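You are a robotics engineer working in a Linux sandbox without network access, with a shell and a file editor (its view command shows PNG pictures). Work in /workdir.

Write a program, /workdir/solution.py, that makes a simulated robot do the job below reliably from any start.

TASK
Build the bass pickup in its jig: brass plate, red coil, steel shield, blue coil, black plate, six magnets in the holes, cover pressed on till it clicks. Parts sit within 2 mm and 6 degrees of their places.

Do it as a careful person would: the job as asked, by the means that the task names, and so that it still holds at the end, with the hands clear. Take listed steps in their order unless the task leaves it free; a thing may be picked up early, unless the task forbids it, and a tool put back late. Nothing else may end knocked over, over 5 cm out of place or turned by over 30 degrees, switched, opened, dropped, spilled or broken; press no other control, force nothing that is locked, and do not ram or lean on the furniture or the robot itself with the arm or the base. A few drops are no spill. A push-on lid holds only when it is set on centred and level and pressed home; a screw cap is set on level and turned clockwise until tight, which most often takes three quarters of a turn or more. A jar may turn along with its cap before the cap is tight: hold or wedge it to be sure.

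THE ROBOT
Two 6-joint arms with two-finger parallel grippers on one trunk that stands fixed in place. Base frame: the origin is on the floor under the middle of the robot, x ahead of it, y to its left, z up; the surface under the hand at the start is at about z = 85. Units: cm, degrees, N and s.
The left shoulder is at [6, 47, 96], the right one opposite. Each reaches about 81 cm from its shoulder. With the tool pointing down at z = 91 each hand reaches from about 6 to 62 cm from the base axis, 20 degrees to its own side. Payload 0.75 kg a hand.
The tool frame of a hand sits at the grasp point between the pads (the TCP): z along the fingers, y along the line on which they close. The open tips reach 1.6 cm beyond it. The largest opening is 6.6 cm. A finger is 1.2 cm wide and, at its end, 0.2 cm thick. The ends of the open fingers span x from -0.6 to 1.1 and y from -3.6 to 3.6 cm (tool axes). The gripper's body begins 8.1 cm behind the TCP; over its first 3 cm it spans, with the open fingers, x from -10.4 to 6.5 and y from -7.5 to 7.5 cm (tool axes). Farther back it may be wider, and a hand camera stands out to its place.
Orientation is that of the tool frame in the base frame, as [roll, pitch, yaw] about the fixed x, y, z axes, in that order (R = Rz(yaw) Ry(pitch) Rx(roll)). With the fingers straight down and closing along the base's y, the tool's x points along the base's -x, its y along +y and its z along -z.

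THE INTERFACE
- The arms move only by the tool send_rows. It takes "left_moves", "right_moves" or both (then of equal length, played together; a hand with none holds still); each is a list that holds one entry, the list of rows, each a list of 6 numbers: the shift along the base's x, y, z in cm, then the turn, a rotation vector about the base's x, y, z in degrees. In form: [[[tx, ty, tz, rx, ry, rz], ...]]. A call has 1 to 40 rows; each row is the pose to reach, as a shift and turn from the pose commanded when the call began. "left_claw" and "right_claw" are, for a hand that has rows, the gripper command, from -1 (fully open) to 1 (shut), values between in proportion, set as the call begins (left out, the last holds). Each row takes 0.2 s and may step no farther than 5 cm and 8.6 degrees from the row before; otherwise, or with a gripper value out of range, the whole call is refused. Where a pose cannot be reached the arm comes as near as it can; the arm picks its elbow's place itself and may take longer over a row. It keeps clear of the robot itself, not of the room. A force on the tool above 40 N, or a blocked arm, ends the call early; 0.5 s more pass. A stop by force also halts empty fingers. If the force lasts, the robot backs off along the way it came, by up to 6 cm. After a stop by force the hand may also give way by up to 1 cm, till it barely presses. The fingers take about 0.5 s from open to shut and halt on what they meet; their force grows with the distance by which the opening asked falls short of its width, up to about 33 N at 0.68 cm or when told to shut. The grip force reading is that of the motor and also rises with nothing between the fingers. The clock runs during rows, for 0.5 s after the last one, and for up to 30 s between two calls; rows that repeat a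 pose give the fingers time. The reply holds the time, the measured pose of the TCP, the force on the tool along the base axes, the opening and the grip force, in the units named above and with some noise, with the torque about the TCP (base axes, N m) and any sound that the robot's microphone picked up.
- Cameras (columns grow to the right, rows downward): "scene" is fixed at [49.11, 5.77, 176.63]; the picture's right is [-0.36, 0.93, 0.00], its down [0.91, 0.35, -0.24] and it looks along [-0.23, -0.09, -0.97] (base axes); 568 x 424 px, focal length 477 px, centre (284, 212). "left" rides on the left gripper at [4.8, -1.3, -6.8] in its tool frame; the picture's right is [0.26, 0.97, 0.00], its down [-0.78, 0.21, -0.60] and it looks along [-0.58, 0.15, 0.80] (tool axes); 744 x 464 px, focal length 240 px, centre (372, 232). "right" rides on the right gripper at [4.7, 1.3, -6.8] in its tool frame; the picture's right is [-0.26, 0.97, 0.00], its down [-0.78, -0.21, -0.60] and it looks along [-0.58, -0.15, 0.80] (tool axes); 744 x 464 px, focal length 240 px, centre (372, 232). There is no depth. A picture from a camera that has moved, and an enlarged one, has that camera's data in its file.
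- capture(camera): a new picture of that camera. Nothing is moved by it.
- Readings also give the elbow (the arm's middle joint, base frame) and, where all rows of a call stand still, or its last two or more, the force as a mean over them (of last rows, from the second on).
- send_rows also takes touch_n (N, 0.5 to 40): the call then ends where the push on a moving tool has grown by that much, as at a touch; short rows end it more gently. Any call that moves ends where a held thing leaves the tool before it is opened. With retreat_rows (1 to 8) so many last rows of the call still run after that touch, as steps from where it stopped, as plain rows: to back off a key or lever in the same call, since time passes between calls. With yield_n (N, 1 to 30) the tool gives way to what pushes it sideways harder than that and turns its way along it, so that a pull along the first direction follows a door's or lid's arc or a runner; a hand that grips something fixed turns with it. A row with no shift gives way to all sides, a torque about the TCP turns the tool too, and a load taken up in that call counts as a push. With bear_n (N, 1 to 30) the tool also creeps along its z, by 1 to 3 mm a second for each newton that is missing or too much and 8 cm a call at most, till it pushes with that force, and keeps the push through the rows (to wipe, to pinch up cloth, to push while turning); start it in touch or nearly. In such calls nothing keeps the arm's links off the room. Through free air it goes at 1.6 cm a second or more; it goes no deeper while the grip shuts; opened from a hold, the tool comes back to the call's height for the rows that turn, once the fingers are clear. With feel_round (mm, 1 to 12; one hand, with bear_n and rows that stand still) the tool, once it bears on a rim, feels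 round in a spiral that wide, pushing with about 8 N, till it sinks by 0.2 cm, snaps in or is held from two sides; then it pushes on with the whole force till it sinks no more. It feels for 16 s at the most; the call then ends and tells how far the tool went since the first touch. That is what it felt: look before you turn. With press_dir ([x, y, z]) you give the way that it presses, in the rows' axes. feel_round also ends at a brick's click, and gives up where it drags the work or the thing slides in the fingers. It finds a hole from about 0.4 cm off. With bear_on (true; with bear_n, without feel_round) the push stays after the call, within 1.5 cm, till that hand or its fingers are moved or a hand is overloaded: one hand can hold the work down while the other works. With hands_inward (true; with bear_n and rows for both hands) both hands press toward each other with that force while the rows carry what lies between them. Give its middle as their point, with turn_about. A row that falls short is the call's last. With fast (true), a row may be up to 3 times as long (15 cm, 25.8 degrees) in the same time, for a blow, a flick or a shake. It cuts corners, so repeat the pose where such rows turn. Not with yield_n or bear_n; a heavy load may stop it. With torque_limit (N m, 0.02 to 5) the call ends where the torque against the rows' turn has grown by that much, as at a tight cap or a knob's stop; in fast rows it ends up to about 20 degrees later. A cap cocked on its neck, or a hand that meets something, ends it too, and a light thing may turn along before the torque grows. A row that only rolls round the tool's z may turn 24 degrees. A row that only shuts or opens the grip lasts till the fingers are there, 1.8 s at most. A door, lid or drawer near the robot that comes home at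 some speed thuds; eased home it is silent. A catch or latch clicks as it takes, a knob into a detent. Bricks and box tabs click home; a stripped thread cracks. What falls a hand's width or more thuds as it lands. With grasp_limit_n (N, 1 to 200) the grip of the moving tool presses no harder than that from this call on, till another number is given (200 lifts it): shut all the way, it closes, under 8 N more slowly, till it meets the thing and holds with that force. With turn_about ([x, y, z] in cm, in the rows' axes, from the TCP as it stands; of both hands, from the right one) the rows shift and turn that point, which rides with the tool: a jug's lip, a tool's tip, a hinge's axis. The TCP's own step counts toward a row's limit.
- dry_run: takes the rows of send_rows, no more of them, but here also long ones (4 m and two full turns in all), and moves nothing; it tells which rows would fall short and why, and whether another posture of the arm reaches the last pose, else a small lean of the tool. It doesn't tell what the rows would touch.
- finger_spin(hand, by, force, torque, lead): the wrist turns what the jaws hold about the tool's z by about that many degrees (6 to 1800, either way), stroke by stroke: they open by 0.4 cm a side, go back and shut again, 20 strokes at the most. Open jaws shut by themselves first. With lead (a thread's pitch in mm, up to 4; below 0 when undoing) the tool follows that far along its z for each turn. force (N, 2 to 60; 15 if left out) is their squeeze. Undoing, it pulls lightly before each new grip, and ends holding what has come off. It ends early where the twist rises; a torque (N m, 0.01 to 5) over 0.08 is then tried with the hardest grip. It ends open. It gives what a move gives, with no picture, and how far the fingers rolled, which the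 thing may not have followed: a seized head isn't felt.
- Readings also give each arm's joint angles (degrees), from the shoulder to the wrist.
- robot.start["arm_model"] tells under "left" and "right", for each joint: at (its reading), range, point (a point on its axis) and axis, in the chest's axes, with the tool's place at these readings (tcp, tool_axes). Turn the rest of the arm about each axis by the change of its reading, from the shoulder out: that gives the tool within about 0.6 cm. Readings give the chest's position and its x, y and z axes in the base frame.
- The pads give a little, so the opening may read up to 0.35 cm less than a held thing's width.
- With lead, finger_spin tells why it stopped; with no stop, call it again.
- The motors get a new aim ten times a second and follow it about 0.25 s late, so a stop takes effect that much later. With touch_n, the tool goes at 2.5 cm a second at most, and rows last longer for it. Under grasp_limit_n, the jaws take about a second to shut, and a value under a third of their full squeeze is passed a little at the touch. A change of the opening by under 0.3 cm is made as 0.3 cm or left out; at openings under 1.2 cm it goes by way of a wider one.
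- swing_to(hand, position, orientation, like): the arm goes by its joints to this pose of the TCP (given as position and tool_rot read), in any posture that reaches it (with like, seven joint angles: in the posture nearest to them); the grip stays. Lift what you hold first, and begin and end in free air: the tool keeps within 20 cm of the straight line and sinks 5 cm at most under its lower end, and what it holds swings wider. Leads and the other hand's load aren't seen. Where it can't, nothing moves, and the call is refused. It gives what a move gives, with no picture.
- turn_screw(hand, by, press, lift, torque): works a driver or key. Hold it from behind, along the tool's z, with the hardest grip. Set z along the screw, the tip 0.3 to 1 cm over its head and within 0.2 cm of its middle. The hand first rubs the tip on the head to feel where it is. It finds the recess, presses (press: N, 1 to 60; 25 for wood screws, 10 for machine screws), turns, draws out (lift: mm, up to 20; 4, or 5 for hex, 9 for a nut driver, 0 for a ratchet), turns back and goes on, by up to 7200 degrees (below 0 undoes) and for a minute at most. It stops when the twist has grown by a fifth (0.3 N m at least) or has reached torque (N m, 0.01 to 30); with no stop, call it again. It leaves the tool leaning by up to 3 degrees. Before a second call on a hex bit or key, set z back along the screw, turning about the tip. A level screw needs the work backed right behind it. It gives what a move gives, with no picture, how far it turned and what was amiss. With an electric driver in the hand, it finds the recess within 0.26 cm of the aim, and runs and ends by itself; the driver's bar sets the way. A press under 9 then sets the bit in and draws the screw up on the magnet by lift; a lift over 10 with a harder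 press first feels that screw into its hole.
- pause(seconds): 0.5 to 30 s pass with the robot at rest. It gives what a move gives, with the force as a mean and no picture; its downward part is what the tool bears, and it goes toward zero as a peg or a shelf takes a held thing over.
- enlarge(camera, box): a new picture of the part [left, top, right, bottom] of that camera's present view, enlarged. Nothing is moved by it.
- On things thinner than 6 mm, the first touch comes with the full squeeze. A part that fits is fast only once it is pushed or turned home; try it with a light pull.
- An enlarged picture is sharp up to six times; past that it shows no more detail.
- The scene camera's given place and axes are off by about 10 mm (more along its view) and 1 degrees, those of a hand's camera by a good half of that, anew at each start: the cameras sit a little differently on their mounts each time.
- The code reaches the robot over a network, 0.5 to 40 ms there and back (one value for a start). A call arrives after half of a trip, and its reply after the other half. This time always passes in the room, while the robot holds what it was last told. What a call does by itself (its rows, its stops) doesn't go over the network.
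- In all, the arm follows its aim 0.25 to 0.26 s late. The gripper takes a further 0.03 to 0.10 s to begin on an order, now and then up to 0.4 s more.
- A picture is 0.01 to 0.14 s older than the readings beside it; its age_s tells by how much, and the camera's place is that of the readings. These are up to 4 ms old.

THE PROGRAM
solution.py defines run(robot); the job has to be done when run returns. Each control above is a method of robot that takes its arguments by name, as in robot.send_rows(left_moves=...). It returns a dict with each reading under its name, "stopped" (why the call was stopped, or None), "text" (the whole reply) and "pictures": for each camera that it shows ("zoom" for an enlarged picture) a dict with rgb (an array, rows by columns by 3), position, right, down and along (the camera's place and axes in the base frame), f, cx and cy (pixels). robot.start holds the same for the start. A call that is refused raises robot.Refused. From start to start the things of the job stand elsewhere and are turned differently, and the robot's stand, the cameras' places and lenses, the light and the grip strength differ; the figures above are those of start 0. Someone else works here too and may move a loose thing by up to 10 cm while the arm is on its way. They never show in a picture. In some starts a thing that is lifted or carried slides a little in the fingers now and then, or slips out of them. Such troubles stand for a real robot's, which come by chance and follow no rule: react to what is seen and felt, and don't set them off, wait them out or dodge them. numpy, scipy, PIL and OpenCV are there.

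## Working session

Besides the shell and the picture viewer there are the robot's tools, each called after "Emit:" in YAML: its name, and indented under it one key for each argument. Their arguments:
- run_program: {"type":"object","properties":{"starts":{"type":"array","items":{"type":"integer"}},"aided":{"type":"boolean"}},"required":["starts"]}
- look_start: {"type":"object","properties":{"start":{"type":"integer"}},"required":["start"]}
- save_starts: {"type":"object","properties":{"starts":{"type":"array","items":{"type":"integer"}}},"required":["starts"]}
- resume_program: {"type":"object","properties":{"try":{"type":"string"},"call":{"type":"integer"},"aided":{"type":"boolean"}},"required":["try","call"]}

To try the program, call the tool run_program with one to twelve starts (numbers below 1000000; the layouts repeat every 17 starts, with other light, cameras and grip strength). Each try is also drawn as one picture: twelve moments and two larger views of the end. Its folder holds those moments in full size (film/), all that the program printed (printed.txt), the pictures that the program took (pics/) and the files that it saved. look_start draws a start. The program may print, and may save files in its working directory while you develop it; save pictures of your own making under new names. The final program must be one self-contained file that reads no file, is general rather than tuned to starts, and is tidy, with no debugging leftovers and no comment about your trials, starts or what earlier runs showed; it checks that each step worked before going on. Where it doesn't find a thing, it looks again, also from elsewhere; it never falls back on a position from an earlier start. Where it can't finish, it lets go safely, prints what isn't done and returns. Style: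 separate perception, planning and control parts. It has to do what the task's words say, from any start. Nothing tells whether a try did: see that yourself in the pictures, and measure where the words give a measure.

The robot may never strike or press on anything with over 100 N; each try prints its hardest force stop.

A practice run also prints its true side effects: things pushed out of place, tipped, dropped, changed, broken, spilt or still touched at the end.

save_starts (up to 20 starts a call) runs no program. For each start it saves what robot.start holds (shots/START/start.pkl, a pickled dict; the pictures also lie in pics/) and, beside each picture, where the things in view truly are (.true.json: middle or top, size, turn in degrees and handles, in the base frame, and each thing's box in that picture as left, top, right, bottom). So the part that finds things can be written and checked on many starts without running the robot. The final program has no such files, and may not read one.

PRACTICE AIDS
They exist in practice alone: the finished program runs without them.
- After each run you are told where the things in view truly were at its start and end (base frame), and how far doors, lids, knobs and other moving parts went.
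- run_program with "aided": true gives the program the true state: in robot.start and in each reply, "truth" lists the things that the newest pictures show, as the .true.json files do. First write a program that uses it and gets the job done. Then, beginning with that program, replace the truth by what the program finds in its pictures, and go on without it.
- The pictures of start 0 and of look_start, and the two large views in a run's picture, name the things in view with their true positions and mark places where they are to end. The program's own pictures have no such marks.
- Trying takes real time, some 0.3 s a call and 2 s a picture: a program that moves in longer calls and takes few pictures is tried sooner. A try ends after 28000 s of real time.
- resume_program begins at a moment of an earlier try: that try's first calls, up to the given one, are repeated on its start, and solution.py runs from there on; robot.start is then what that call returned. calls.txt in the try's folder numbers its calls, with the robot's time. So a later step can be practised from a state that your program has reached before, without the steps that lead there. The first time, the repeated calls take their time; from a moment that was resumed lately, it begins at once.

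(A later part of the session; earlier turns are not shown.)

```bash
cd /workdir && cat src/d_scene.py src/e_eye.py src/e_stock.py
```

```text
# ======================================================================================
# Perception, part 2: finding a thing anywhere on the bench, by its outline and colour.
# ======================================================================================

PLAN_CORNER, PLAN_SIZE, PLAN_SCALE = np.array([14.0, -52.0]), np.array([58, 100]), 4
# The ranges of warmth (red over blue) and rosiness (red and blue over green) of each top.
TINTS = {
    'jig': ((0.08, 0.6), (-0.2, 0.1)),
    'magnet rack': ((0.1, 0.6), (-0.15, 0.15)),
    'cover': ((-0.03, 0.3), (-0.25, 0.03)),
    'blue coil': ((-1.0, -0.2), (-0.15, 0.25)),
    'red coil': ((0.15, 1.0), (0.11, 1.0)),
    'brass plate': ((0.06, 1.0), (-1.0, -0.02)),
    'black plate': ((-0.15, 0.25), (-0.11, 0.09)),
    'steel shield': ((-0.15, 0.25), (-0.11, 0.09)),
}
FURNISHINGS = ('jig', 'magnet rack')
GREYS = ('black plate', 'steel shield')  # alike but for their brightness
LOOKALIKES = (*GREYS, 'red coil', 'blue coil')


def plan_of(view, camera, height):
    """The edges in the level plane at that height, as if seen from straight above."""
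    cells = np.mgrid[:PLAN_SIZE[0] * PLAN_SCALE, :PLAN_SIZE[1] * PLAN_SCALE].T
    pixels = view.project(np.dstack([PLAN_CORNER + cells / PLAN_SCALE, np.full(cells.shape[:2], height)]), camera)
    shown = cv2.erode(view.shows(pixels).astype(np.uint8), np.ones((3, 3), np.uint8))
    return edge_field(edge_contrast(view.sample(view.rgb, pixels)) * shown[..., None], 0.6)


def candidates(view, camera, shape, foot, count=12):
    """The level poses at which the shape's top edges match best, each with its score."""
    edges = shape.edges[(shape.edges[:, [5, 11]] == 0).all(axis=1) & (np.abs(shape.edges[:, 10] - 1) < 0.5)]
    lengthwise = np.abs(edges[:, 3]) > 0.9999
    weights = np.where(lengthwise, 0.4 / lengthwise.sum(), 0.6 / np.sum(~lengthwise))[:, None]
    half = int(np.hypot(edges[:, 0], edges[:, 1]).max() * PLAN_SCALE) + 2
    plan = np.pad(plan_of(view, camera, foot + np.median(edges[:, 2])), ((half, half), (half, half), (0, 0)))
    yaws, scores = np.arange(0, 180, 110 // max(half, 25)), []
    for yaw in yaws:
        rotation = turn([0, 0, yaw])[:2, :2]
        cells = np.round(edges[:, :2] @ rotation.T * PLAN_SCALE).astype(int) + half
        template = np.zeros((2 * half + 1, 2 * half + 1, 2), np.float32)
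        np.add.at(template, (cells[:, 1], cells[:, 0]), weights * doubled(edges[:, 6:8] @ rotation.T))
        scores.append(cv2.matchTemplate(plan, template, cv2.TM_CCORR))
    best, turned, found = np.max(scores, axis=0), np.argmax(scores, axis=0), []
    for _ in range(count):
        _, score, _, (column, row) = cv2.minMaxLoc(best)
        place = PLAN_CORNER + np.array([column, row]) / PLAN_SCALE
        found.append((score, flat_pose([*place, foot], yaws[turned[row, column]])))
        cv2.circle(best, (column, row), int(2.5 * PLAN_SCALE), -1, -1)
    return found


def colours_along(view, camera, thing, across):
    """Warmth, rosiness and brightness along two lines, that far to each side of the thing's middle."""
    length, height = thing.shape.size[0], thing.shape.blocks[0][1][2]
    points = [[x, side * across, height] for x in np.linspace(-0.4, 0.4, 16) * length for side in (-1, 1)]
    pixels = view.project(apply(thing.frame, points), camera)
    red, green, blue = view.sample(view.rgb, pixels[None])[0, view.shows(pixels)].astype(float).T
    light = np.max([red, green, blue], axis=0)
    return (red - blue) / (light + 40), (red - 2 * green + blue) / (light + 40), light


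def likeness(view, camera, thing):
    """How far the colours on a thing and around it are as they should be, from 0 to 1."""
    warmth, rosiness, _ = colours_along(view, camera, thing, 0.97)
    if len(warmth) < 8:
        return 0.0
    (coldest, warmest), (greenest, rosiest) = TINTS[thing.name]
    share = np.mean((coldest < warmth) & (warmth < warmest) & (greenest < rosiness) & (rosiness < rosiest))
    if thing.name in FURNISHINGS:
        around = colours_along(view, camera, thing, thing.shape.size[1] / 2 + 0.8)[0]
        share *= np.mean(np.r_[around < np.median(warmth) - 0.1, 1])
    return share


def miscoloured(view, camera, thing):
    """Whether the colours on a thing are rather those of another one with the same outline."""
    if thing.name not in LOOKALIKES:
        return False
    likenesses = {name: likeness(view, camera, Thing(name, thing.frame, shape=thing.shape)) for name in LOOKALIKES}
    return max(likenesses.values()) > likenesses[thing.name] + 0.3


def convincing(view, camera, thing):
    """Whether the edges and the colours in a close view bear out a thing that was fitted to it."""
    enough = 0.75 if thing.name in FURNISHINGS else 0.6  # their plain outlines are easily mistaken
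    return thing.seen > 100 and thing.support > enough and likeness(view, camera, thing) > 0.3


def brightness(sights, thing):
    """How bright a thing's top is beside the whole picture, over the views that show it."""
    shares = [colours_along(view, camera, thing, 0.97)[2] / view.rgb.mean() for view, camera in sights]
    return np.median(np.concatenate(shares))


def covers(thing, point, margin=0.0):
    """Whether the point lies over or under the thing."""
    return bool(np.all(np.abs(apply(inverse(thing.frame), point)[:2]) < thing.shape.size[:2] / 2 + margin))


def side_by_side(thing, other):
    relative = inverse(other.frame) @ thing.frame
    return abs(relative[0, 3]) < 2.5 and abs(relative[1, 3]) < 34 and abs(wrap(yaw_of(relative), 180)) < 10


def rests_of(name):
    """The heights at which a thing may lie, the likeliest first."""
    return (BENCH,) if name in FURNISHINGS else (BENCH + RAIL_TOP, BENCH)


def search(view, camera, name, foot, taken):
    """What looks most like the named thing, lying level at that height and on nothing taken."""
    best, least = None, 0.2
    for score, frame in candidates(view, camera, SHAPES[name], foot):
        thing = Thing(name, frame, (0.3, 0.3, 0, 0, 0, 2))
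        if any(side_by_side(thing, other) for other in taken if other.name not in FURNISHINGS):
            score *= 1.5  # parts most likely still lie in a row in their rack
        if score > least and not any(covers(other, frame[:3, 3], 1.0) for other in taken):
            thing = fit([view], camera, spread(np.zeros(6)), [thing], reaches=(2, 1.5)).things[0]
            score *= likeness(view, camera, thing)
            if score > least:
                best, least = thing, score
    return best


def search_nearby(view, camera, name, frames, others):
    """The best fit of a thing near any of the frames; the first of them, and lying level, is the likeliest."""
    best = None
    for doubt in [ROUGH] + [ASTRAY] * (name not in FURNISHINGS):
        for frame in frames:
            found = place_thing(view, camera, Thing(name, frame, doubt), others)
            found.doubt = doubt
            if best is None or found.shown and found.support > best.support + 0.08 and found.frame[2, 3] > BENCH - 0.2:
                best = found
    return best


def search_closely(view, camera, name, known):
    """The named thing, if a close view leaves no doubt of it."""
    guesses = [search(view, camera, name, foot, known) for foot in rests_of(name)]
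    best = search_nearby(view, camera, name, [guess.frame for guess in guesses if guess], known)
    return best if best and convincing(view, camera, best) and (best.doubt is ROUGH or best.support > 0.7) else None


# ======================================================================================
# Perception, part 3: a hand's camera, which tells where the hand is and what it holds.
# ======================================================================================

# Doubts of a held thing's pose, in the tool's axes.
HELD = np.array([0.02, 0.02, 0.02, 0.2, 0.2, 0.1])
GRASPED = np.array([0.15, 0.08, 0.1, 1.5, 2.0, 1.0])
SLID = np.array([0.5, 0.1, 0.4, 2.5, 6.0, 1.5])
# The doubt of a camera that was placed by things on a rack, in the base's axes.
DRAGGED = np.array([0.15, 0.15, 0.03, 0.1, 0.1, 0.2])


def block_corners(thing):
    return [apply(thing.frame, np.array(np.meshgrid(*np.array(block).T)).reshape(3, -1).T * [1.01, 1.05, 1])
            for block in thing.shape.blocks]


class Eye:
    def __init__(self, robot, arm):
        self.robot, self.arm = robot, arm
        self.view = View(robot.start['pictures'][arm.side])
        self.mount = inverse(arm.tool) @ self.view.camera
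        self.held = None  # a thing whose pose is given in the tool frame

    @property
    def camera(self):
        return self.arm.tool @ self.mount

    @property
    def held_frame(self):
        return self.arm.tool @ self.held.frame

    def capture(self):
        self.view = View(self.robot.capture(camera=self.arm.side)['pictures'][self.arm.side])
        return self.view

    def find_mount(self, views, enough):
        """Work out from the fingers in the views how the camera truly sits on the hand."""
        fingers = [Thing('fingers', np.eye(4), shape=finger_shape(self.arm.opening))]
        orders = [views[first:] + views[:first] for first in range(len(views))]
        best = max((place_camera(order, self.mount, spread(np.repeat([shift, 0.5], 3)), fingers)
                    for order in orders for shift in (0.5, 0.9)), key=lambda result: result.support)
        if best.support > enough:
            self.mount = best.camera
        return best.support > enough

    def follow_held(self, things):
        held, to_tool = self.held, inverse(self.arm.tool)
        blockers = [Thing(thing.name, to_tool @ thing.frame) for thing in things if thing.name == 'black plate']
        best = place_thing(self.view, self.mount, held, blockers)
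        for doubt in (GRASPED, SLID):
            if best.support < 0.85:
                slid = place_thing(self.view, self.mount, Thing(held.name, held.frame, doubt), blockers)
                best = slid if slid.support > best.support + 0.06 else best
        held.seen, held.support = best.seen, best.support
        if best.support > 0.45:
            held.frame, held.doubt = best.frame, np.maximum(best.doubt, HELD)
        for corners in block_corners(held):
            self.view.blank(corners, self.mount)

    def find_camera(self, things):
        """Fit the camera to the things as a whole, searching wider if they do not bear it out."""
        calibration, joints = self.arm.calibration, self.arm.joints
        result = place_camera([self.view], *calibration.camera(joints, self.mount)[:2], things)
        if result.support < 0.7:
            calibration.unsettle()
            wider = place_camera([self.view], *calibration.camera(joints, self.mount)[:2], things)
            result = wider if wider.support > result.support + 0.05 else result
        return result

    def anchor(self, result, things):
        """The loose things may all have been dragged along; the jig and what is built in it then tell better."""
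        work = Fit(result.camera, result.covariance, [found for found in result.things if not found.loose])
        if work.seen < 150 or self.held and any(covers(found, self.held_frame[:3, 3]) for found in work.things):
            return
        loose = [found for found in result.things if found.loose]
        anchored = place_camera([self.view], result.camera, spread(DRAGGED), work.things, loose)
        if anchored.support > work.support + 0.03 and norm(difference(anchored.camera, result.camera)[:3]) > 0.06:
            self.arm.calibration.unsettle()
            for thing, found in zip(things, result.things):
                if thing.loose:
                    thing.doubt = np.maximum(thing.doubt, ROUGH / 3)
                    found.frame = anchored.camera @ inverse(result.camera) @ found.frame
            result.camera = anchored.camera

    def look(self, things, focus=()):
        """Correct the hand's pose and those of the things from a new picture; tells whether it made sense."""
        view, calibration = self.capture(), self.arm.calibration
        for corners in finger_hulls(self.arm.opening):
            view.blank(corners, self.mount)
        if self.held:
            self.follow_held(things)
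        for thing in things:
            thing.seen = thing.support = 0.0
        near = [thing for thing in things if norm(thing.frame[:2, 3] - self.camera[:2, 3]) < 30]
        if not near:
            return False
        result = self.find_camera(near)
        self.anchor(result, near)
        start = [result.camera] + [thing.frame for thing in result.things]
        for number, (thing, found) in enumerate(zip(near, result.things)):
            others = [other for other in result.things if other is not found]
            if found.seen > 30 and thing in focus:
                again = place_thing(view, result.camera, thing, others)
                found = max(found, again, key=lambda option: option.support)
            if found.seen > 60 and found.support < 0.8 and thing.loose:
                again = place_thing(view, result.camera, Thing(thing.name, found.frame, ROUGH * 1.3), others)
                if again.support > max(0.6, found.support + 0.1) and again.seen > 0.7 * found.seen:
                    found, thing.frame, thing.doubt = again, again.frame, np.maximum(thing.doubt, ROUGH)
            start[number + 1] = found.frame
        camera, covariance, _ = calibration.camera(self.arm.joints, self.mount)
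        result = fit([view], camera, covariance, near, reaches=(3, 2, 1.5), start=start)
        for thing, found in zip(near, result.things):
            thing.seen, thing.support = found.seen, found.support
        if sum(thing.seen * thing.support for thing in near if thing.shown) < max(80, 0.3 * result.seen):
            return False
        calibration.learn(self.arm.joints, self.mount, result)
        for thing, found in zip(near, result.things):
            if thing.shown:
                thing.take_over(found)
        return True

    def look_closer(self, thing, guesses, others):
        """Search the last picture for a thing that may lie anyhow near one of the guesses."""
        others = [other for other in others if other is not thing]
        found = search_nearby(self.view, self.camera, thing.name, guesses, others)
        if found.shown and found.support > thing.support + 0.1:
            thing.doubt = found.doubt
            thing.take_over(found)


# ======================================================================================
# Perception, part 4: what lies where.
# ======================================================================================

FENCE_PLAY = np.array([0.06, 0.06, 0, 0, 0, 0.4])  # how far the brass plate can shift and turn in the jig


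class Stock:
    def __init__(self):
        self.named = {}      # the jig, the magnet rack and the parts that are yet to be built in
        self.magnets = []    # those that may still stand in their rack
        self.built = []
        self.shift = np.zeros(6)  # of what is built, from the middle of the jig
        self.proven = set()  # the things that a hand's camera has borne out

    @property
    def things(self):
        return list(self.named.values()) + self.magnets + self.built

    @property
    def stack(self):
        """The frame of the pickup that is being built."""
        return raised(moved(self.named['jig'].frame, self.shift), JIG_TOP)

    @property
    def unproven(self):
        done = [thing.name for thing in self.built]
        return [name for name in TINTS if self.named.get(name) not in self.proven and name not in done]

    @property
    def jig_astray(self):
        """Whether the latest look should have shown the jig, and did not."""
        return self.named['jig'].seen > 150 and not self.named['jig'].shown

    def add(self, thing):
        thing.loose = True
        if thing.name == 'magnet':
            self.magnets.append(thing)
        else:
            self.named[thing.name] = thing
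        if thing.name == 'magnet rack':
            self.magnets = []
            for socket in SOCKETS:
                self.add(Thing('magnet', thing.frame @ pose(socket), ROUGH))

    def remove(self, thing):
        self.named = {name: other for name, other in self.named.items() if other is not thing}
        self.magnets = [other for other in self.magnets if other is not thing and thing.name != 'magnet rack']

    def lose(self, thing):
        """Forget a thing that was not where it should be; with a magnet, what else was amiss at its rack."""
        self.remove(thing)
        if thing.name == 'magnet':
            for other in self.things:
                if other.loose and other.name.startswith('magnet') and other.seen > 60 and not other.shown:
                    self.remove(other)

    def forget(self):
        for thing in self.things:
            if thing.loose and not covers(self.named['jig'], thing.frame[:3, 3]):
                self.remove(thing)

    def build_in(self, thing, seat):
        """The pins line the parts up, so where each one is seen to lie tells where they all are."""
        self.remove(thing)
        self.built.append(thing)
        before, weight = self.stack, 0.15 if thing.name == 'magnet' else 0.5
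        self.shift = np.clip(self.shift + weight * difference(thing.frame, seat), -FENCE_PLAY, FENCE_PLAY)
        thing.frame, thing.loose = seat, False
        for part in self.built:
            part.frame = self.stack @ inverse(before) @ part.frame
        thing.doubt = self.named['jig'].doubt = np.zeros(6)

    def stir(self):
        """Allow for a rack, and all on it, being dragged a little as something is taken from it."""
        for thing in self.things:
            if thing.loose:
                thing.doubt = np.maximum(thing.doubt, ROUGH / 3)

    def guess_missing(self, view, camera):
        """Search a distant view for the things of which nothing is known."""
        for name in self.unproven:
            if name not in self.named:
                thing = search(view, camera, name, rests_of(name)[0], self.named.values())
                if thing:
                    self.add(Thing(name, thing.frame, ROUGH))

    def gauge(self, view):
        """Correct the things' places, and give the camera's, by how large the things look in a distant view."""
        adrift = [Thing(name, thing.frame, (3, 3, 0, 0, 0, 3)) for name, thing in self.named.items()]
        result = fit([view], view.camera, spread([0.1, 0.1, 3, 0.1, 0.1, 0.1]), adrift, reaches=(2, 2, 1.5, 1.5, 1.5))
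        for thing in result.things:
            self.add(Thing(thing.name, thing.frame, ROUGH))
        return result.camera

    def review(self, view, camera):
        """Note which things the latest look bore out."""
        self.proven |= {thing for thing in self.named.values() if convincing(view, camera, thing)}

    def prove_missing(self, sights):
        """Search close views for the things that are not borne out yet."""
        for name in self.unproven:
            known = [thing for thing in self.named.values() if thing in self.proven]
            finds = [thing for thing in (search_closely(*sight, name, known) for sight in sights) if thing]
            if finds:
                thing = max(finds, key=lambda find: find.support * min(find.seen, 500) ** 0.3)
                self.add(thing)
                self.proven.add(thing)

    def conclude(self, sights):
        """Drop what was not borne out, and name the darker of the two grey plates black."""
        for name in set(self.unproven) & set(self.named):
            self.remove(self.named[name])
        if 'jig' in self.named:
            self.named['jig'].loose = False
        if all(name in self.named for name in GREYS):
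            plates = sorted((self.named[name] for name in GREYS), key=lambda plate: brightness(sights, plate))
            for name, plate in zip(GREYS, plates):
                plate.name, plate.shape = name, SHAPES[name]
                self.add(plate)
```

```bash
cd /workdir && cat src/f_plan.py src/g_arm.py
```

```text
# ======================================================================================
# Planning: how to hold each thing so that one arm can both take it and set it down.
# ======================================================================================

# Distances of the wrist from the shoulder. In a strained arm the joints' friction reads as an overload.
COMFORTABLE, STRAINED, FARTHEST = 56.0, 57.3, 59.3
WRIST = np.array([0, 0, -20.0])  # in the tool frame
TIP = np.array([0.23, 0, 1.7])   # the middle of the fingertips, in the tool frame
TIP_HALF_WIDTH = 0.48


@dataclass
class Handling:
    """Heights of a thing's underside above its seat, and where the fingertips take it."""
    level: float      # of the seat above the jig's top
    entry: float      # where it meets the fences, the pins or the holes
    release: float    # where it is let go
    tips: float       # of the fingertips above its underside
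    leeway: float     # how far it may be off sideways as it enters
    proud: float = 0.24  # where it counts as seated


HANDLING = {
    'brass plate': Handling(0.0, FENCE, 0.04, 0.15, 0.03),
    'red coil': Handling(0.5, 2.4, 0.1, 0.3, 0.05),
    'steel shield': Handling(1.5, 1.4, 0.25, -0.15, 0.05),
    'blue coil': Handling(1.7, 1.2, 0.1, 0.3, 0.05),
    'black plate': Handling(2.7, 0.2, 0.08, -0.12, 0.035),
    'magnet': Handling(0.5, 2.4, 1.4, 2.0, 0.05),
    'cover': Handling(0.5, 2.4, 0.4, 1.2, 0.06, proud=0.6),
}


@dataclass
class Grip:
    side: str
    hold: np.ndarray  # the tool's pose in the thing's frame
    take_yaw: float   # the thing looks the same turned by these, where it lies and where it goes
    seat_yaw: float
    cost: float


def pointing_down(position, yaw=0.0, tilt=0.0):
    """A tool pose with the fingers down, their tips swung by the tilt toward the yaw's direction."""
    return pose(position, turn([0, 0, yaw]) @ turn([0, -tilt, 0]) @ np.diag([-1.0, 1, -1]))


def tips_at(position, yaw=0.0, tilt=0.0):
    """The same, with the fingertips' lowest corner at the position's height."""
    return raised(pointing_down(position, yaw, tilt), TIP_HALF_WIDTH * np.sin(np.radians(tilt))) @ pose(-TIP)


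def spun(frame, yaw):
    return frame @ flat_pose((0, 0, 0), yaw)


def outward_yaw(frame, shoulder, round_thing):
    """The turn that leaves a thing looking the same and its x pointing most nearly away from the shoulder."""
    away = frame[:2, 3] - shoulder[:2]
    yaw = wrap(np.degrees(np.arctan2(away[1], away[0])) - yaw_of(frame))
    return yaw if round_thing else 180.0 * (abs(yaw) > 90)


def stretch(tool, shoulder):
    return norm(apply(raised(tool, 0.5), WRIST) - shoulder)


def plan_grip(frames, spots, shoulders, round_thing):
    """The arm and the least tilted hold, with the fingertips at one of the spots, that reach the frames."""
    grips = []
    for side, shoulder in shoulders.items():
        yaws = [outward_yaw(frame, shoulder, round_thing) for frame in frames]
        for tilt in range(10 * round_thing, 41, 2):
            for spot in spots:
                hold = tips_at(spot, 0, tilt)
                reach = max(stretch(spun(frame, yaw) @ hold, shoulder) for frame, yaw in zip(frames, yaws))
                if reach < FARTHEST:
                    cost = (tilt + max(0, tilt - 30) - 4 * spot[0] + 0.1 * reach
                            + 8 * max(0.0, reach - COMFORTABLE) + 40 * max(0.0, reach - STRAINED))
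                    grips.append(Grip(side, hold, yaws[0], yaws[-1], cost))
    if not grips:
        raise Trouble('it is out of reach')
    return min(grips, key=lambda grip: grip.cost)


def plan_transfer(thing, seat, shoulders):
    magnet = thing.name == 'magnet'
    tips = max(HANDLING[thing.name].tips, BENCH - thing.frame[2, 3])
    spots = [(-back, 0, tips) for back in ([0.0] if magnet else [1.5, 2.0, 2.5])]
    return plan_grip([thing.frame, seat], spots, shoulders, magnet)


def plan_vantages(things):
    """Hands and poses from which to look over the bench; the first four show the middle of it."""
    x, y = np.median([thing.frame[:2, 3] for thing in things], axis=0) if things else (48.0, 0.0)
    places = [('left', -13, 4, 17), ('left', -9, 4, 12), ('right', -13, -6, 17), ('right', -9, -6, 12),
              ('right', -7, -20, 16), ('right', -20, -16, 18), ('right', -4, -8, 16),
              ('left', -7, 16, 16), ('left', -20, 10, 18), ('left', -4, 4, 16)]
    return [(side, pointing_down([x + ahead, y + aside, BENCH + height], 0, 10))
            for side, ahead, aside, height in places]


def plan_sighting(seat, handling, side):
    """Where to hold a thing so that the camera sees past it to its seat; side 1 is away from the robot."""
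    aside = raised(seat, max(handling.entry + 3.0, 4.0))
    return aside @ pose([-3.0, 4.0 * side * np.sign(seat[0, 1]), 0])


def plan_inspections(seat, grip):
    return [seat @ pose(offset) @ grip.hold for offset in ((0, 0, 5), (-3, 3, 6), (-3, -3, 6))]


def plan_return(origin, taken_with, held, shoulder):
    """How to lay a held thing back: level, unless it has turned so far in the fingers that this strains the arm."""
    if stretch(origin @ inverse(held.frame), shoulder) < max(STRAINED, stretch(taken_with, shoulder)) + 0.3:
        return origin
    leaning = pose(origin[:3, 3], (taken_with @ held.frame)[:3, :3])
    return raised(leaning, -end_heights(leaning, held.shape, origin).min())


def release_height(held, handling):
    """How near its seat a held thing can come, given that the fingertips may reach below it."""
    tips = apply(inverse(held.frame), TIP + np.outer([-1, 1], [TIP_HALF_WIDTH, 0, 0]))
    return max(handling.release, 0.03 - tips[:, 2].min())


def skew(error):
    """How much a difference of two poses is turned; a lean counts for less than a turn about the upright."""
    return norm(error[3:] * [0.4, 0.4, 1])


def end_heights(frame, shape, seat):
    """How high above the seat the two ends of a shape at that pose are."""
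    return apply(inverse(seat) @ frame, np.outer([1, -1], [shape.size[0] / 2, 0, 0]))[:, 2]


# ======================================================================================
# Control, part 1: one arm with soft, sticking joints and readings that are somewhat off.
# ======================================================================================

JOINTS = [0, 1, 3, 4, 5, 6]
# How far a joint's aim has to lead it before it slides, toward lower and toward higher angles.
PLAY = np.array([[-0.15, -1.45, -0.33, -0.1, -0.13, -0.18], [0.15, 0.9, 0.33, 0.1, 0.13, 0.18]])
# The torques read at the shoulder and the elbow at the two ends of their play.
SLIDING_TORQUE = {1: (4.9, -1.9), 2: (2.3, -1.4)}
FULL_OPENING = 6.6


class Kinematics:
    def __init__(self, model, chest):
        self.zero = np.array(model['at'])[JOINTS]
        self.range = np.array(model['range'])[JOINTS]
        self.points = apply(chest, model['point'])[JOINTS]
        axes = np.array(model['axis'])[JOINTS] @ chest[:3, :3].T
        self.axes = axes / np.linalg.norm(axes, axis=1)[:, None]
        self.home = chest @ pose(model['tcp'], Rotation.from_matrix(np.array(model['tool_axes']).T).as_matrix())
        self.shoulder = self.points[1]

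    def forward(self, joints):
        """The tool's pose, and its shift and turn for one degree of each joint."""
        frame, axes, points = np.eye(4), [], []
        for axis, point, angle in zip(self.axes, self.points, joints - self.zero):
            axes.append(frame[:3, :3] @ axis)
            points.append(apply(frame, point))
            rotation = turn(axis * angle)
            frame = frame @ pose(point - rotation @ point, rotation)
        frame = frame @ self.home
        return frame, np.c_[np.radians(np.cross(axes, frame[:3, 3] - np.array(points))), axes].T

    def solve(self, goal, joints):
        """The joint angles near the given ones that bring the tool to the goal, or None."""
        joints = np.array(joints, float)
        for _ in range(60):
            frame, jacobian = self.forward(joints)
            error = difference(goal, frame)
            if norm(error) < 1e-3:
                return joints if np.all((joints > self.range[:, 0]) & (joints < self.range[:, 1])) else None
            step = np.linalg.solve(jacobian.T @ jacobian + 1e-6 * np.eye(6), jacobian.T @ error)
            joints += step / max(1, np.abs(step).max() / 15)
        return None


class Calibration:
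    """Kalman filter for how the true tool pose differs from the one that is read.

    Its state holds an offset for each joint, a fixed shift, and a shift and turn that hold only nearby.
    """

    NEARBY = np.array([0.12, 0.12, 0.1, 0.5, 0.5, 0.4])
    UNKNOWN = np.r_[1.5, 0.6, 0.8, 3.0, 3.0, 3.0, 2.2, 2.2, 0.6, NEARBY]

    def __init__(self, kinematics):
        self.kinematics = kinematics
        self.state = np.zeros(15)
        self.covariance = spread(self.UNKNOWN)

    def tool(self, joints):
        frame, jacobian = self.kinematics.forward(joints + self.state[:6])
        return moved(frame, self.state[9:] + np.r_[self.state[6:9], 0, 0, 0]), jacobian

    def joints(self, tool, near):
        goal = moved(tool, -self.state[9:] - np.r_[self.state[6:9], 0, 0, 0])
        joints = self.kinematics.solve(goal, near + self.state[:6])
        return None if joints is None else joints - self.state[:6]

    def travelled(self, joint_change):
        keep = np.r_[np.ones(9), np.full(6, np.exp(-norm(joint_change) / 60))]
        self.state *= keep
        self.covariance = self.covariance * np.outer(keep, keep)
        self.covariance[9:, 9:] += spread(self.NEARBY) * (1 - keep[-1] ** 2)

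    def unsettle(self):
        self.covariance[9:, 9:] += spread(2 * self.NEARBY)

    def distrust(self):
        self.covariance += spread(self.UNKNOWN / 2)

    def camera(self, joints, mount):
        """The pose expected of a camera on the tool, its covariance, and its change with the state."""
        tool, jacobian = self.tool(joints)
        camera = tool @ mount
        lever = np.eye(6)
        lever[:3, 3:] = np.radians(np.cross(np.eye(3), camera[:3, 3] - tool[:3, 3])).T
        slopes = lever @ np.c_[jacobian, np.eye(6)[:, :3], np.eye(6)]
        return camera, slopes @ self.covariance @ slopes.T + spread(np.repeat([0.01, 0.05], 3)), slopes

    def learn(self, joints, mount, result):
        camera, covariance, slopes = self.camera(joints, mount)
        gain = self.covariance @ slopes.T @ np.linalg.inv(covariance)
        for _ in range(2):
            self.state += gain @ difference(result.camera, camera)
            camera = self.tool(joints)[0] @ mount
        self.covariance -= gain @ (covariance - result.covariance) @ gain.T


class Arm:
    """Moves the true tool, making up for the play of the joints."""

    def __init__(self, robot, side):
        self.robot, self.side = robot, side
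        chest = pose(robot.start['chest position'], np.array(robot.start['chest axes']).T)
        self.kinematics = Kinematics(robot.start['arm_model'][side], chest)
        self.calibration = Calibration(self.kinematics)
        self.read(robot.start)
        self.lead = np.zeros(6)  # where each joint's aim lies within its play
        self.strain = 0.0        # how much of the latest descent failed to come about

    @property
    def aim(self):
        return self.joints + self.lead

    @property
    def tool(self):
        return self.calibration.tool(self.joints)[0]

    @property
    def shoulder(self):
        return self.kinematics.shoulder + self.calibration.state[6:9]

    @property
    def blocked(self):
        return self.strain > 0.5

    def reading(self, name):
        return self.reply[f'{self.side}_{name}']

    def read(self, reply):
        """Take in a reply, fitting the joint angles to the tool pose, which is read more finely than they are."""
        self.reply = reply
        self.opening = self.reading('opening')
        joints = np.array(self.reading('joint angles'))[JOINTS]
        rotation = Rotation.from_euler('xyz', self.reading('tool_rot'), degrees=True).as_matrix()
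        frame, jacobian = self.kinematics.forward(joints)
        weights = np.repeat([8.0, 1.0], 3)
        weighted = weights[:, None] * jacobian
        error = weights * difference(pose(self.reading('position'), rotation), frame)
        self.joints = joints + np.linalg.solve(weighted.T @ weighted + 0.3 * np.eye(6), weighted.T @ error)

    def feel_lead(self):
        """Where the motors' torques plainly tell of another lead than the one reckoned, believe them."""
        frame, jacobian = self.kinematics.forward(self.joints)
        force = np.array(self.reading('force'))
        moment = self.reading('torque') + np.cross(frame[:3, :3] @ WRIST / 100, force)
        torques = jacobian.T @ np.r_[np.degrees(force) / 100, moment]
        for joint, ends in SLIDING_TORQUE.items():
            felt = np.interp(-torques[joint], -np.array(ends), PLAY[:, joint])
            if abs(felt - self.lead[joint]) > 0.2 + 0.12 * np.ptp(PLAY[:, joint]):
                self.lead[joint] = felt

    def send(self, aims, opening=None, **options):
        """Run through the aims, given as joint angles."""
        before, pushed, origin = self.joints, aims[-1] - self.aim, self.kinematics.forward(self.aim)[0]
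        rows = [difference(self.kinematics.forward(aim)[0], origin).tolist() for aim in aims]
        options[f'{self.side}_moves'] = [rows]
        if opening is not None:
            options[f'{self.side}_claw'] = float(np.clip(1 - 2 * opening / FULL_OPENING, -1, 1))
        try:
            self.read(self.robot.send_rows(**options))
        except self.robot.Refused as refusal:
            raise Trouble(f'a move was refused: {refusal}') from refusal
        slid = self.joints - before
        self.calibration.travelled(slid)
        self.lead = np.clip(self.lead + pushed - slid * ((np.abs(slid) < 0.1) | (slid * pushed < 0)), *PLAY)
        self.feel_lead()
        self.strain = 0.0
        if self.reply['stopped'] and 'bear_n' not in options:
            raise Trouble(f"the {self.side} hand was stopped: {self.reply['stopped']}")

    def nudge(self, steps, **options):
        """Shift and turn the commanded pose by each of the steps, whatever the arm makes of it."""
        commanded = self.kinematics.forward(self.aim)[0]
        self.send([self.solve(moved(commanded, step), self.aim) for step in steps], **options)

    def solve(self, goal, near):
        joints = self.kinematics.solve(goal, near)
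        if joints is None:
            raise Trouble(f'the {self.side} hand cannot get there')
        return joints

    def grip(self, opening, rows=3, **options):
        self.send([self.aim] * rows, opening, **options)

    def drawn_in(self, frame):
        """The tool pose, brought nearer to the shoulder if it would strain the arm more than it is now."""
        inward = self.shoulder - apply(frame, WRIST)
        limit = max(STRAINED, norm(self.shoulder - apply(self.tool, WRIST)))
        return moved(frame, max(0.0, 1 - limit / norm(inward)) * inward * [1, 1, 0])

    def path(self, goals, pace):
        """Joint angles along straight lines through the goals."""
        path, start = [self.joints], self.tool
        for goal in goals:
            change = difference(goal, start)
            count = int(np.ceil(max(norm(change[:3]) / pace, norm(change[3:]) / 6.5, 1e-6)))
            for share in np.arange(1, count + 1) / count:
                joints = self.calibration.joints(self.drawn_in(moved(start, change * share)), path[-1])
                if joints is None:
                    raise Trouble(f'the {self.side} hand cannot get there')
                path.append(joints)
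            start = goal
        return path

    def move(self, *goals, opening=None, pace=3.0):
        """Go through the goals, arriving within a millimetre or two once the arm's sag there is known."""
        path, aims, lead = self.path(goals, pace), [], self.lead
        for here, there in zip(path, path[1:]):
            change = there - here
            wanted = np.where(np.abs(change) > 0.04, np.where(change > 0, PLAY[1], PLAY[0]), lead)
            if abs(wanted[1] - lead[1]) > 0.5:
                aims.append(here + np.r_[lead[0], wanted[1], lead[2:]])
            lead = wanted
            aims.append(there + lead)
        aims.append(aims[-1])
        for first in range(0, len(aims), 40):
            self.send(aims[first:first + 40], opening)
        self.lead = lead
        self.feel_lead()

    def slide(self, point, goal, pace=0.5):
        """Bring a point of the tool to the goal by shifts alone, which the arm follows more finely than turns."""
        joints, aim, lead, aims = self.joints, self.aim, self.lead, []
        start = apply(self.tool, point)
        count = int(np.ceil(norm(goal - start) / pace + 1e-6))
        for share in np.arange(1, count + 1) / count:
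            tool, jacobian = self.calibration.tool(joints)
            response = jacobian[:3] + np.radians(np.cross(jacobian[3:].T, tool[:3, :3] @ point)).T
            wanted = start + share * (goal - start) - apply(tool, point)
            commanded, jacobian = self.kinematics.forward(aim)
            per_shift = np.linalg.inv(jacobian)[:, :3]
            shift = wanted.copy()
            for _ in range(80):
                strained = lead + per_shift @ shift
                shift += 0.4 * (wanted - response @ (strained - np.clip(strained, *PLAY)))
            after = self.solve(moved(commanded, shift), aim)
            strained = lead + after - aim
            aim, lead = after, np.clip(strained, *PLAY)
            joints = joints + strained - lead
            aims.append(aim)
        strain, drop = self.strain, start[2] - goal[2]
        self.send(aims + [aim])
        sunk = start[2] - apply(self.tool, point)[2]
        if drop > -0.5 and (sunk < 0.6 * drop or drop < 0.1):
            self.strain = max(0.0, strain + drop - sunk)
```

```bash
cd /workdir && cat src/h_hand.py src/i_job.py; cat dev/hooks.py
```

```text
# ======================================================================================
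# Control, part 2: a hand that takes things and sets them down, guided by its camera.
# ======================================================================================

CRUISE = BENCH + 7.5  # nothing on the way reaches up to this height


class Hand:
    def __init__(self, robot, side, stock):
        self.arm = Arm(robot, side)
        self.eye = Eye(robot, self.arm)
        self.stock = stock
        self.outward = 1 if side == 'left' else -1
        self.origin = None  # the poses of the held thing and of the tool as it was taken

    @property
    def holding(self):
        held = self.eye.held
        return held is not None and abs(self.arm.opening - held.shape.size[1] + 0.1) < 0.35

    def parking(self, out=42):
        return pointing_down([27, self.outward * out, BENCH + 21])

    def look(self, *focus):
        if self.eye.held and not self.holding:
            raise Trouble(f'the {self.eye.held.name} slipped out')
        return self.eye.look(self.stock.things, focus)

    def calibrate(self):
        """Go aside, noting on the way how the camera sees the fingers."""
        views = [self.eye.view]
        for outs, enough in (((24, 33, 42), 0.85), ((20, 30, 42), 0.7)):
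            for out in outs:
                self.arm.move(self.parking(out))
                views.append(self.eye.capture())
            if self.eye.find_mount(views, enough):
                return
        raise Trouble(f'the {self.arm.side} camera does not show its fingers')

    def travel(self, goal, opening=None):
        """Go up, across and down; a wide turn leads through the heading away from the shoulder."""
        start = self.arm.tool
        below = self.eye.held.frame[:3, 3] if self.eye.held else TIP
        over = [raised(frame, max(0.0, CRUISE - apply(frame, below)[2])) for frame in (start, goal)]
        change = difference(over[1], over[0])
        if norm(change[3:]) > 120:
            yaw = outward_yaw(spun(start, 180), self.arm.shoulder, True)
            over.insert(1, moved(over[0], np.r_[change[:3] / 2, 0, 0, -yaw]))
        self.arm.move(*over, goal, opening=opening)

    def rise(self, height):
        self.arm.slide(TIP, apply(self.arm.drawn_in(raised(self.arm.tool, height)), TIP), pace=0.75)

    def settle(self, local, goal, leeway, depth_leeway, turn_leeway=np.inf, tries=4):
        """Steer a frame that rides on the tool to the goal, by the readings."""
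        arm = self.arm
        arm.strain = 0.0
        for _ in range(tries):
            error = difference(goal, arm.tool @ local)
            askew = skew(error) > turn_leeway
            if arm.blocked or norm(error[:2]) < leeway and abs(error[2]) < depth_leeway and not askew:
                return
            target = raised(goal, -error[2]) if 0 < error[2] < depth_leeway else goal
            if askew:
                arm.move(target @ inverse(local), pace=1.0)
            else:
                arm.slide(local[:3, 3], target[:3, 3])

    def sink(self, local, goal, stride=0.4):
        """Lower a frame that rides on the tool to the goal in short steps, unless it is blocked."""
        arm, point = self.arm, local[:3, 3]
        arm.strain = 0.0
        for _ in range(16):
            error = goal[:3, 3] - apply(arm.tool, point)
            if arm.blocked or error[2] > -0.04:
                return
            arm.slide(point, apply(arm.tool, point) + np.r_[0.5 * error[:2], max(error[2], -stride) - 0.02])

    def confirm(self, thing):
        """Make sure that the thing is where it is thought to be."""
        self.look(thing)
        if thing.support < 0.75:
            rests = () if thing.name == 'magnet' else rests_of(thing.name)
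            others = [flat_pose([*thing.frame[:2, 3], rest], yaw_of(thing.frame)) for rest in rests
                      if abs(rest - thing.frame[2, 3]) > 0.2]
            self.eye.look_closer(thing, [thing.frame] + others, self.stock.things)
        if not thing.shown or miscoloured(self.eye.view, self.eye.camera, thing):
            raise Missing(thing)

    def take(self, thing, grip):
        arm, local = self.arm, inverse(grip.hold)
        thing.frame = spun(thing.frame, grip.take_yaw)
        clear = max(0.4, thing.shape.blocks[0][1][2] - apply(grip.hold, TIP)[2])
        self.travel(raised(thing.frame @ grip.hold, clear + 5.0), opening=FULL_OPENING)
        self.confirm(thing)
        arm.move(raised(thing.frame @ grip.hold, clear + 1.8), opening=thing.shape.size[1] + 1.6)
        self.settle(local, raised(thing.frame, clear + 0.7), 0.25, 0.4, 1.0)
        self.confirm(thing)
        self.settle(local, raised(thing.frame, clear), 0.15, 0.3, tries=2)
        self.sink(local, raised(thing.frame, 0.45), stride=0.8)
        self.sink(local, thing.frame, stride=0.2)
        if difference(thing.frame, arm.tool @ local)[2] > 0.12:
            self.settle(local, raised(thing.frame, 0.15), 0.25, 0.15, tries=3)
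        self.sink(local, thing.frame, stride=0.15)
        if difference(thing.frame, arm.tool @ local)[2] < -0.35:
            raise Trouble(f'the fingers do not get down beside the {thing.name}')
        arm.grip(0, rows=4)
        self.eye.held = Thing(thing.name, inverse(arm.tool) @ thing.frame, GRASPED)
        if not self.holding:
            self.eye.held = None
            arm.grip(thing.shape.size[1] + 1.6)
            raise Trouble(f'the fingers missed the {thing.name}')
        self.origin = thing.frame, arm.tool
        self.stock.remove(thing)
        self.stock.stir()
        self.rise(3.0)

    def sight(self, seat_of, handling, side):
        """Bring the held thing over its seat; a long one would hide that, so look from beside it first."""
        held = self.eye.held
        if held.name != 'magnet':
            self.travel(plan_sighting(seat_of(), handling, side) @ inverse(held.frame))
            self.look()
        self.travel(raised(seat_of(), handling.entry + 3.0) @ inverse(held.frame))

    def wiggle(self, seat):
        """Rub the held thing to and fro over its seat, so that it drops in."""
        sways = [(0.55, 0, 0), (-0.55, 0, 0), (0, 0.45, 0), (0, -0.45, 0), (0, 0, 1.5), (0, 0, -1.5),
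                 (0.3, 0.3, 0), (-0.3, -0.3, 0), (0, 0, 0)]
        self.arm.nudge([np.r_[seat[:3, :2] @ (x, y), 0, 0, yaw] for x, y, yaw in sways for _ in range(2)])

    def line_up(self, seat_of, handling):
        """Hold the thing square just above where it enters, even if it turns in the fingers meanwhile."""
        held = self.eye.held
        for _ in range(3):
            self.settle(held.frame, raised(seat_of(), handling.entry + 1.0), 0.25, 0.4, 0.35)
            self.settle(held.frame, raised(seat_of(), handling.entry + 0.45), 0.15, 0.25, tries=2)
            if not self.look() or self.stock.jig_astray:
                raise Lost('the jig is not seen where it should be')
            if not held.shown:
                raise Trouble(f'the {held.name} cannot be made out in the fingers')
            if skew(difference(seat_of(), self.eye.held_frame)) < (1.2 if held.name == 'magnet' else 0.8):
                return

    def back_off(self, seat):
        """Lift the held thing out again, levelled first so that it cannot jam on a pin and lift the rest."""
        held, frame = self.eye.held, self.eye.held_frame
        slope = np.ptp(end_heights(frame, held.shape, seat))
        if slope > 0.25:
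            self.arm.move(raised(pose(frame[:3, 3], seat[:3, :3]), slope / 2) @ inverse(held.frame), pace=1.0)
        self.rise(1.8)

    def enter(self, seat_of, handling, offset):
        """Line the held thing up and lower it a little way in; gives how high its ends still are."""
        held = self.eye.held
        self.line_up(seat_of, handling)
        seat = seat_of() @ pose(offset)
        self.settle(held.frame, raised(seat, handling.entry + 0.15), handling.leeway, 0.09, tries=7)
        begun = raised(seat, max(release_height(held, handling), handling.entry - 0.6))
        self.sink(held.frame, begun, stride=0.3)
        self.look()
        if held.name == 'brass plate' and end_heights(self.eye.held_frame, held.shape, begun).max() > 0.2:
            self.wiggle(seat)
            self.sink(held.frame, begun)
            self.look()
        return end_heights(self.eye.held_frame, held.shape, begun)

    def insert(self, seat_of, handling):
        """Bring the held thing down into its seat, trying a little to the side where it catches."""
        held, offset = self.eye.held, np.zeros(3)
        for attempt in range(6):
            if attempt % 2 == 0:
                self.sight(seat_of, handling, (-1) ** (attempt // 2))
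            self.look()
            heights = self.enter(seat_of, handling, offset)
            if heights.max() < 0.25:
                self.sink(held.frame, raised(seat_of(), release_height(held, handling)))
                return
            self.back_off(seat_of())
            offset = 0.06 * attempt ** 0.3 * turn([0, 0, 100 * (attempt - 1)]) @ [np.sign(heights[1] - heights[0]), 0, 0]
        raise Lost(f'the {held.name} does not go into its place')

    def release(self):
        """Open the fingers a little; gives the thing, where it was let go."""
        thing = Thing(self.eye.held.name, self.eye.held_frame, RELEASED)
        self.eye.held = None
        self.stock.add(thing)
        self.arm.grip(thing.shape.size[1] + 0.7)
        return thing

    def put_back(self):
        """Set the held thing down where it was taken from."""
        held = self.eye.held
        self.travel(raised(self.origin[1], 5.0))
        self.look()
        goal = plan_return(*self.origin, held, self.arm.shoulder)
        self.settle(held.frame, raised(goal, 1.2), 0.05, 0.2, 1.0, tries=7)
        self.sink(held.frame, raised(goal, 0.05))
        self.release()

    def set_down(self):
        """Lower the held thing onto whatever is below it."""
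        below = pose([*self.eye.held_frame[:2, 3], BENCH])
        self.sink(self.eye.held.frame, below, stride=0.7)
        self.release()

    def withdraw(self):
        self.rise(2.5)
        self.arm.move(raised(self.arm.tool, 2.0), opening=FULL_OPENING)

    def clear(self, anywhere=False):
        """Get the hand empty and up from the work."""
        if self.holding and anywhere:
            self.set_down()
        elif self.holding:
            self.put_back()
        self.eye.held = None
        if self.arm.opening < FULL_OPENING - 0.5:
            self.withdraw()

    def press(self, spot, opening, forces):
        """Press down at a tool pose, ever harder; tells whether something was heard to snap home."""
        self.travel(raised(spot, 3.0), opening=opening)
        self.look()
        self.settle(np.eye(4), raised(spot, 0.7), 0.1, 0.25, 1.5)
        snapped = False
        for force in forces:
            if not snapped:
                self.arm.nudge([np.zeros(3)] * 10, bear_n=force, press_dir=[0, 0, -1])
                snapped = any(sound in self.arm.reply['text'] for sound in ('snap', 'click'))
        self.arm.move(raised(self.arm.tool, 5.0))
        return snapped


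# ======================================================================================
# The job.
# ======================================================================================

LAYERS = ('brass plate', 'red coil', 'steel shield', 'blue coil', 'black plate')
ATTEMPTS = 8


class Job:
    def __init__(self, robot):
        self.robot = robot
        self.stock = Stock()
        self.hands = {side: Hand(robot, side, self.stock) for side in ('left', 'right')}
        self.hand = None      # the one that is over the bench
        self.overhead = None  # the scene camera's corrected pose
        self.vantages = []
        self.to_do = [*LAYERS, *['magnet'] * len(HOLES), 'cover', 'pressing the cover home']

    @property
    def shoulders(self):
        return {side: hand.arm.shoulder for side, hand in self.hands.items()}

    def use(self, side):
        """Leave the room over the bench to this hand, or to none."""
        if self.hand not in (None, self.hands.get(side)):
            self.hand.travel(self.hand.parking(), opening=FULL_OPENING)
        self.hand = self.hands.get(side)
        return self.hand

    def survey(self):
        """Find what is missing with the scene camera, then check it all and search on with the hands' cameras."""
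        stock, sights, searched = self.stock, [], 0
        self.use(None)
        scene = View(self.robot.capture(camera='scene')['pictures']['scene'])
        stock.proven = {thing for thing in stock.things if not thing.loose}
        first = 'jig' not in stock.named
        stock.guess_missing(scene, scene.camera if first else self.overhead)
        if first:
            self.overhead = stock.gauge(scene)
            self.vantages = plan_vantages(stock.named.values())
        for count, (side, vantage) in enumerate(self.vantages, 1):
            hand = self.use(side)
            hand.travel(vantage)
            if hand.look():
                sights.append((hand.eye.view, hand.eye.camera))
                stock.review(*sights[-1])
            if count >= 4:
                stock.prove_missing(sights[searched:])
                searched = len(sights)
                if not stock.unproven:
                    break
        stock.conclude(sights)

    def seat(self, name, along=0.0):
        return self.stock.stack @ pose([along, 0, HANDLING[name].level])

    def locate(self, name):
        """The loose part of that name; the steel shield is known only beside the black plate."""
        stock = self.stock
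        needed = {'magnet': ['magnet rack'], 'steel shield': GREYS}.get(name, [name])
        if not set(stock.named) >= {'jig', *needed}:
            self.survey()
        for other in ('jig', *needed):
            if other not in stock.named:
                raise Trouble(f'the {other} is not to be found')
        if name != 'magnet':
            return stock.named[name]
        if not stock.magnets:
            stock.add(stock.named['magnet rack'])
        return max(stock.magnets, key=lambda magnet: magnet.frame[1, 3])

    def inspect(self, thing, seat):
        """Look at a thing that should now lie in its seat; tells whether it does."""
        eye, handling, magnet = self.hand.eye, HANDLING[thing.name], thing.name == 'magnet'
        thing.frame, thing.doubt = seat, RELEASED
        self.hand.look(thing)
        if thing.support < (0.55 if magnet else 0.7):
            eye.look_closer(thing, [raised(seat, handling.entry / 2)], self.stock.things)
        heights = end_heights(thing.frame, thing.shape, seat)
        if heights.mean() < -0.25 or miscoloured(eye.view, eye.camera, thing):
            thing.support = 0.0  # these were the edges of what lies below
        aside = norm(difference(thing.frame, seat)[:2])
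        if self.stock.jig_astray or not thing.shown or aside > 0.25 or heights.max() > handling.proud:
            return False
        others = [other for other in self.stock.things if other is not thing]
        thing.frame = place_thing(eye.view, eye.camera, Thing(thing.name, seat, ROUGH / 6), others).frame
        return True

    def press(self, thing, forces):
        magnet = thing.name == 'magnet'
        grip = plan_grip([thing.frame], [(0, 0, thing.shape.blocks[0][1][2])], self.shoulders, magnet)
        opening = 0.0 if magnet else thing.shape.size[1] - 1.1
        return self.use(grip.side).press(spun(thing.frame, grip.take_yaw) @ grip.hold, opening, forces)

    def transfer(self, thing, along):
        grip = plan_transfer(thing, self.seat(thing.name, along), self.shoulders)
        hand = self.use(grip.side)

        def seat_of():
            return spun(self.seat(thing.name, along), grip.seat_yaw)

        hand.take(thing, grip)
        try:
            hand.insert(seat_of, HANDLING[thing.name])
        except Trouble:
            if hand.holding or not covers(self.stock.named['jig'], hand.eye.held_frame[:3, 3]):
                raise
        thing = hand.release()
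        seated = self.inspect(thing, seat_of())
        hand.withdraw()
        for vantage in plan_inspections(seat_of(), grip):
            if not seated:
                hand.travel(vantage)
                seated = self.inspect(thing, seat_of())
        if not seated and thing.shown and thing.name != 'brass plate':
            self.press(thing, [6])
            seated = self.inspect(thing, seat_of())
        if not thing.shown:
            raise Missing(thing)
        if not seated:
            raise Trouble(f'the {thing.name} did not settle in its place')
        self.stock.build_in(thing, seat_of())

    def install(self, name, along):
        self.transfer(self.locate(name), along)

    def close_cover(self):
        cover = self.stock.built[-1]
        if not self.press(cover, [16, 24, 30]):
            raise Trouble('the cover did not click')

    def recover(self, trouble):
        """Empty the hand, and drop the beliefs that the trouble has put in doubt."""
        if self.hand:
            self.hand.clear()
        if isinstance(trouble, Missing):
            self.stock.lose(trouble.thing)
        if isinstance(trouble, Lost):
            self.use(None)
            self.stock.forget()
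            for hand in self.hands.values():
                hand.arm.calibration.distrust()

    def persist(self, step, *arguments):
        """Carry out the next step, making a fresh start whenever it goes wrong."""
        last_trouble = None
        for _ in range(ATTEMPTS):
            try:
                self.recover(last_trouble)
                step(*arguments)
                self.to_do.pop(0)
                return
            except Trouble as trouble:
                print(f'Trying again, as {trouble}.')
                last_trouble = trouble
        raise Trouble(f'{ATTEMPTS} attempts at one step failed')

    def build(self):
        for hand in self.hands.values():
            hand.calibrate()
        for name in LAYERS:
            self.persist(self.install, name, 0.0)
        for along in sorted(HOLES, key=lambda along: -self.seat('magnet', along)[1, 3]):
            self.persist(self.install, 'magnet', along)
        self.persist(self.install, 'cover', 0.0)
        self.persist(self.close_cover)

    def stand_back(self):
        for anywhere in (False, True, True):
            try:
                if self.hand:
                    self.hand.clear(anywhere)
                self.use(None)
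            except Trouble as trouble:
                print(f'The hand is not clear yet, as {trouble}.')


def run(robot):
    job = Job(robot)
    try:
        job.build()
        print('The pickup is built.')
    except Trouble as trouble:
        print(f"Giving up, as {trouble}. Not done: {', '.join(job.to_do)}.")
    job.stand_back()


# ---- dev hooks ----
import pickle,os,time,re
np.set_printoptions(precision=2,suppress=True,linewidth=220)
LOG=[];NL=[0];TRUTH=[None];NC=[0];OUT=open('trace.txt','w');SUM=[]
def say(*a):OUT.write(' '.join(str(x) for x in a)+'\n');OUT.flush()
_print=print
def print(*a):say('##',*a);_print('c%d'%NC[0],*a)
_look=Eye.look
def look(self,things,focus=(),**k):
    pre=dict(loose=[t.loose for t in things],things=[(t.name,t.frame,t.doubt) for t in things],focus=[things.index(f) for f in focus if f in things],held=self.held and (self.held.name,self.held.frame,self.held.doubt),state=self.arm.calibration.state.copy(),cov=self.arm.calibration.covariance.copy(),mount=self.mount,side=self.arm.side,opening=self.arm.opening)
    was=self.arm.tool
    ok=_look(self,things,focus,**k);NL[0]+=1
    a=self.arm
    s='  L%d c%d %s ok=%d d=%s'%(NL[0],NC[0],a.side[0],ok,difference(a.tool,was))
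    s+=' '+' '.join('%s:%d/%d'%(t.name[:3],t.seen,100*t.support) for t in things if t.seen>100 and(t.support<.6 or t.name=='jig' or t.name=='black plate' and not t.loose) or t in focus)
    if self.held:s+=' held %d/%d %s'%(self.held.seen,100*self.held.support,difference(self.held.frame,pre['held'][1]))
    for t in focus:
        if t in things:s+=' moved %s'%difference(t.frame,pre['things'][things.index(t)][1])
    say(s)
    v=self.view
    pre.update(q=a.joints,n=NL[0],png=cv2.imencode('.png',v.rgb)[1],camera=v.camera,f=v.focal,c=v.centre,post=[(t.name,t.frame) for t in things],sup=[(t.seen,t.support) for t in things],postheld=self.held and self.held.frame,tool=a.tool,truth=TRUTH[0])
    pickle.dump(pre,open('look%03d.pkl'%NL[0],'wb'))
    return ok
Eye.look=look
_lc=Eye.look_closer
def lc(self,thing,*a):
    f=thing.frame;_lc(self,thing,*a);say('  closer',thing.name,'%d/%d'%(thing.seen,100*thing.support),difference(thing.frame,f))
Eye.look_closer=lc
_send=Arm.send
def send(self,aims,opening=None,**o):
    b=(self.aim.copy(),self.joints.copy(),self.lead.copy())
    try:_send(self,aims,opening,**o)
    finally:
        LOG.append(dict(side=self.side,before=b,aims=np.array(aims),q=self.joints,lead=self.lead,f=self.reading('force'),m=self.reading('torque'),t=self.reply['time'],text=self.reply['text'],c=NC[0]))
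        x='|'.join(l for l in self.reply['text'].split('\n') if not l.startswith(('left_','right_','chest','time','left joints allow','right joints allow')))
        x=re.sub(r'stops so far: \d+, the hardest at \d+ N\|?','',x)
        if x or o:say('  !! c%d'%NC[0],o.get('bear_n',''),self.reply['stopped'],x)
        if opening==0:say('  shut: opening %.2f force %.1f'%(self.opening,self.reading('grasp_force')))
Arm.send=send
def _steer(name):
    f=getattr(Hand,name)
    def g(self,local,goal,*a,**k):
        n=len(LOG);f(self,local,goal,*a,**k);say('  '+name,*a[:1],'n=%d'%(len(LOG)-n),difference(goal,self.arm.tool@local),'B'*int(self.arm.blocked))
    setattr(Hand,name,g)
_steer('settle');_steer('sink')
def _wrap(C,name,res=False):
    f=getattr(C,name)
    def g(self,*a,**k):
        if not res:say('==',name,*[x.name if isinstance(x,Thing) else '%s tilt %.0f'%(x.side,180-lean_of(x.hold)) if isinstance(x,Grip) else '' for x in a],'c%d t=%d'%(NC[0],LOG[-1]['t']))
        r=f(self,*a,**k)
        if res:say('=>',name,r,difference(a[0].frame,a[1]) if name=='inspect' else '')
        if name=='take':SUM.append(' '+a[0].name[:3]+':')
        if name=='enter':SUM.append('x' if r.max()>=.25 else 'o')
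        if name=='wiggle':SUM.append('w')
        if name=='inspect' and not r:SUM.append('!')
        return r
    setattr(C,name,g)
for n in('take','insert','press','wiggle','put_back'):_wrap(Hand,n)
_wrap(Job,'survey');_wrap(Hand,'enter',True);_wrap(Job,'inspect',True)
_con=Stock.conclude
def con(self,sights):
    say('  unproven',self.unproven,'views',len(sights));_con(self,sights)
    say('  stock',' '.join('%s%s'%(t.name[:3],t.frame[:3,3].round(1)) for t in self.named.values()),[round(brightness(sights,self.named[n]),2) for n in GREYS if n in self.named])
Stock.conclude=con
class Proxy:
    def __init__(s,r):s.r=r;s.start=r.start;s.Refused=r.Refused
    def __getattr__(s,n):
        def f(**k):
            o=getattr(s.r,n)(**k);NC[0]+=1
            if n=='capture':
                TRUTH[0]=o.get('truth')
                if NC[0]<3:say(list(o))
            return o
        return f
_run=run
def run(robot):
    try:_run(Proxy(robot))
    finally:pickle.dump(LOG,open('log.pkl','wb'));_print(''.join(SUM))
```

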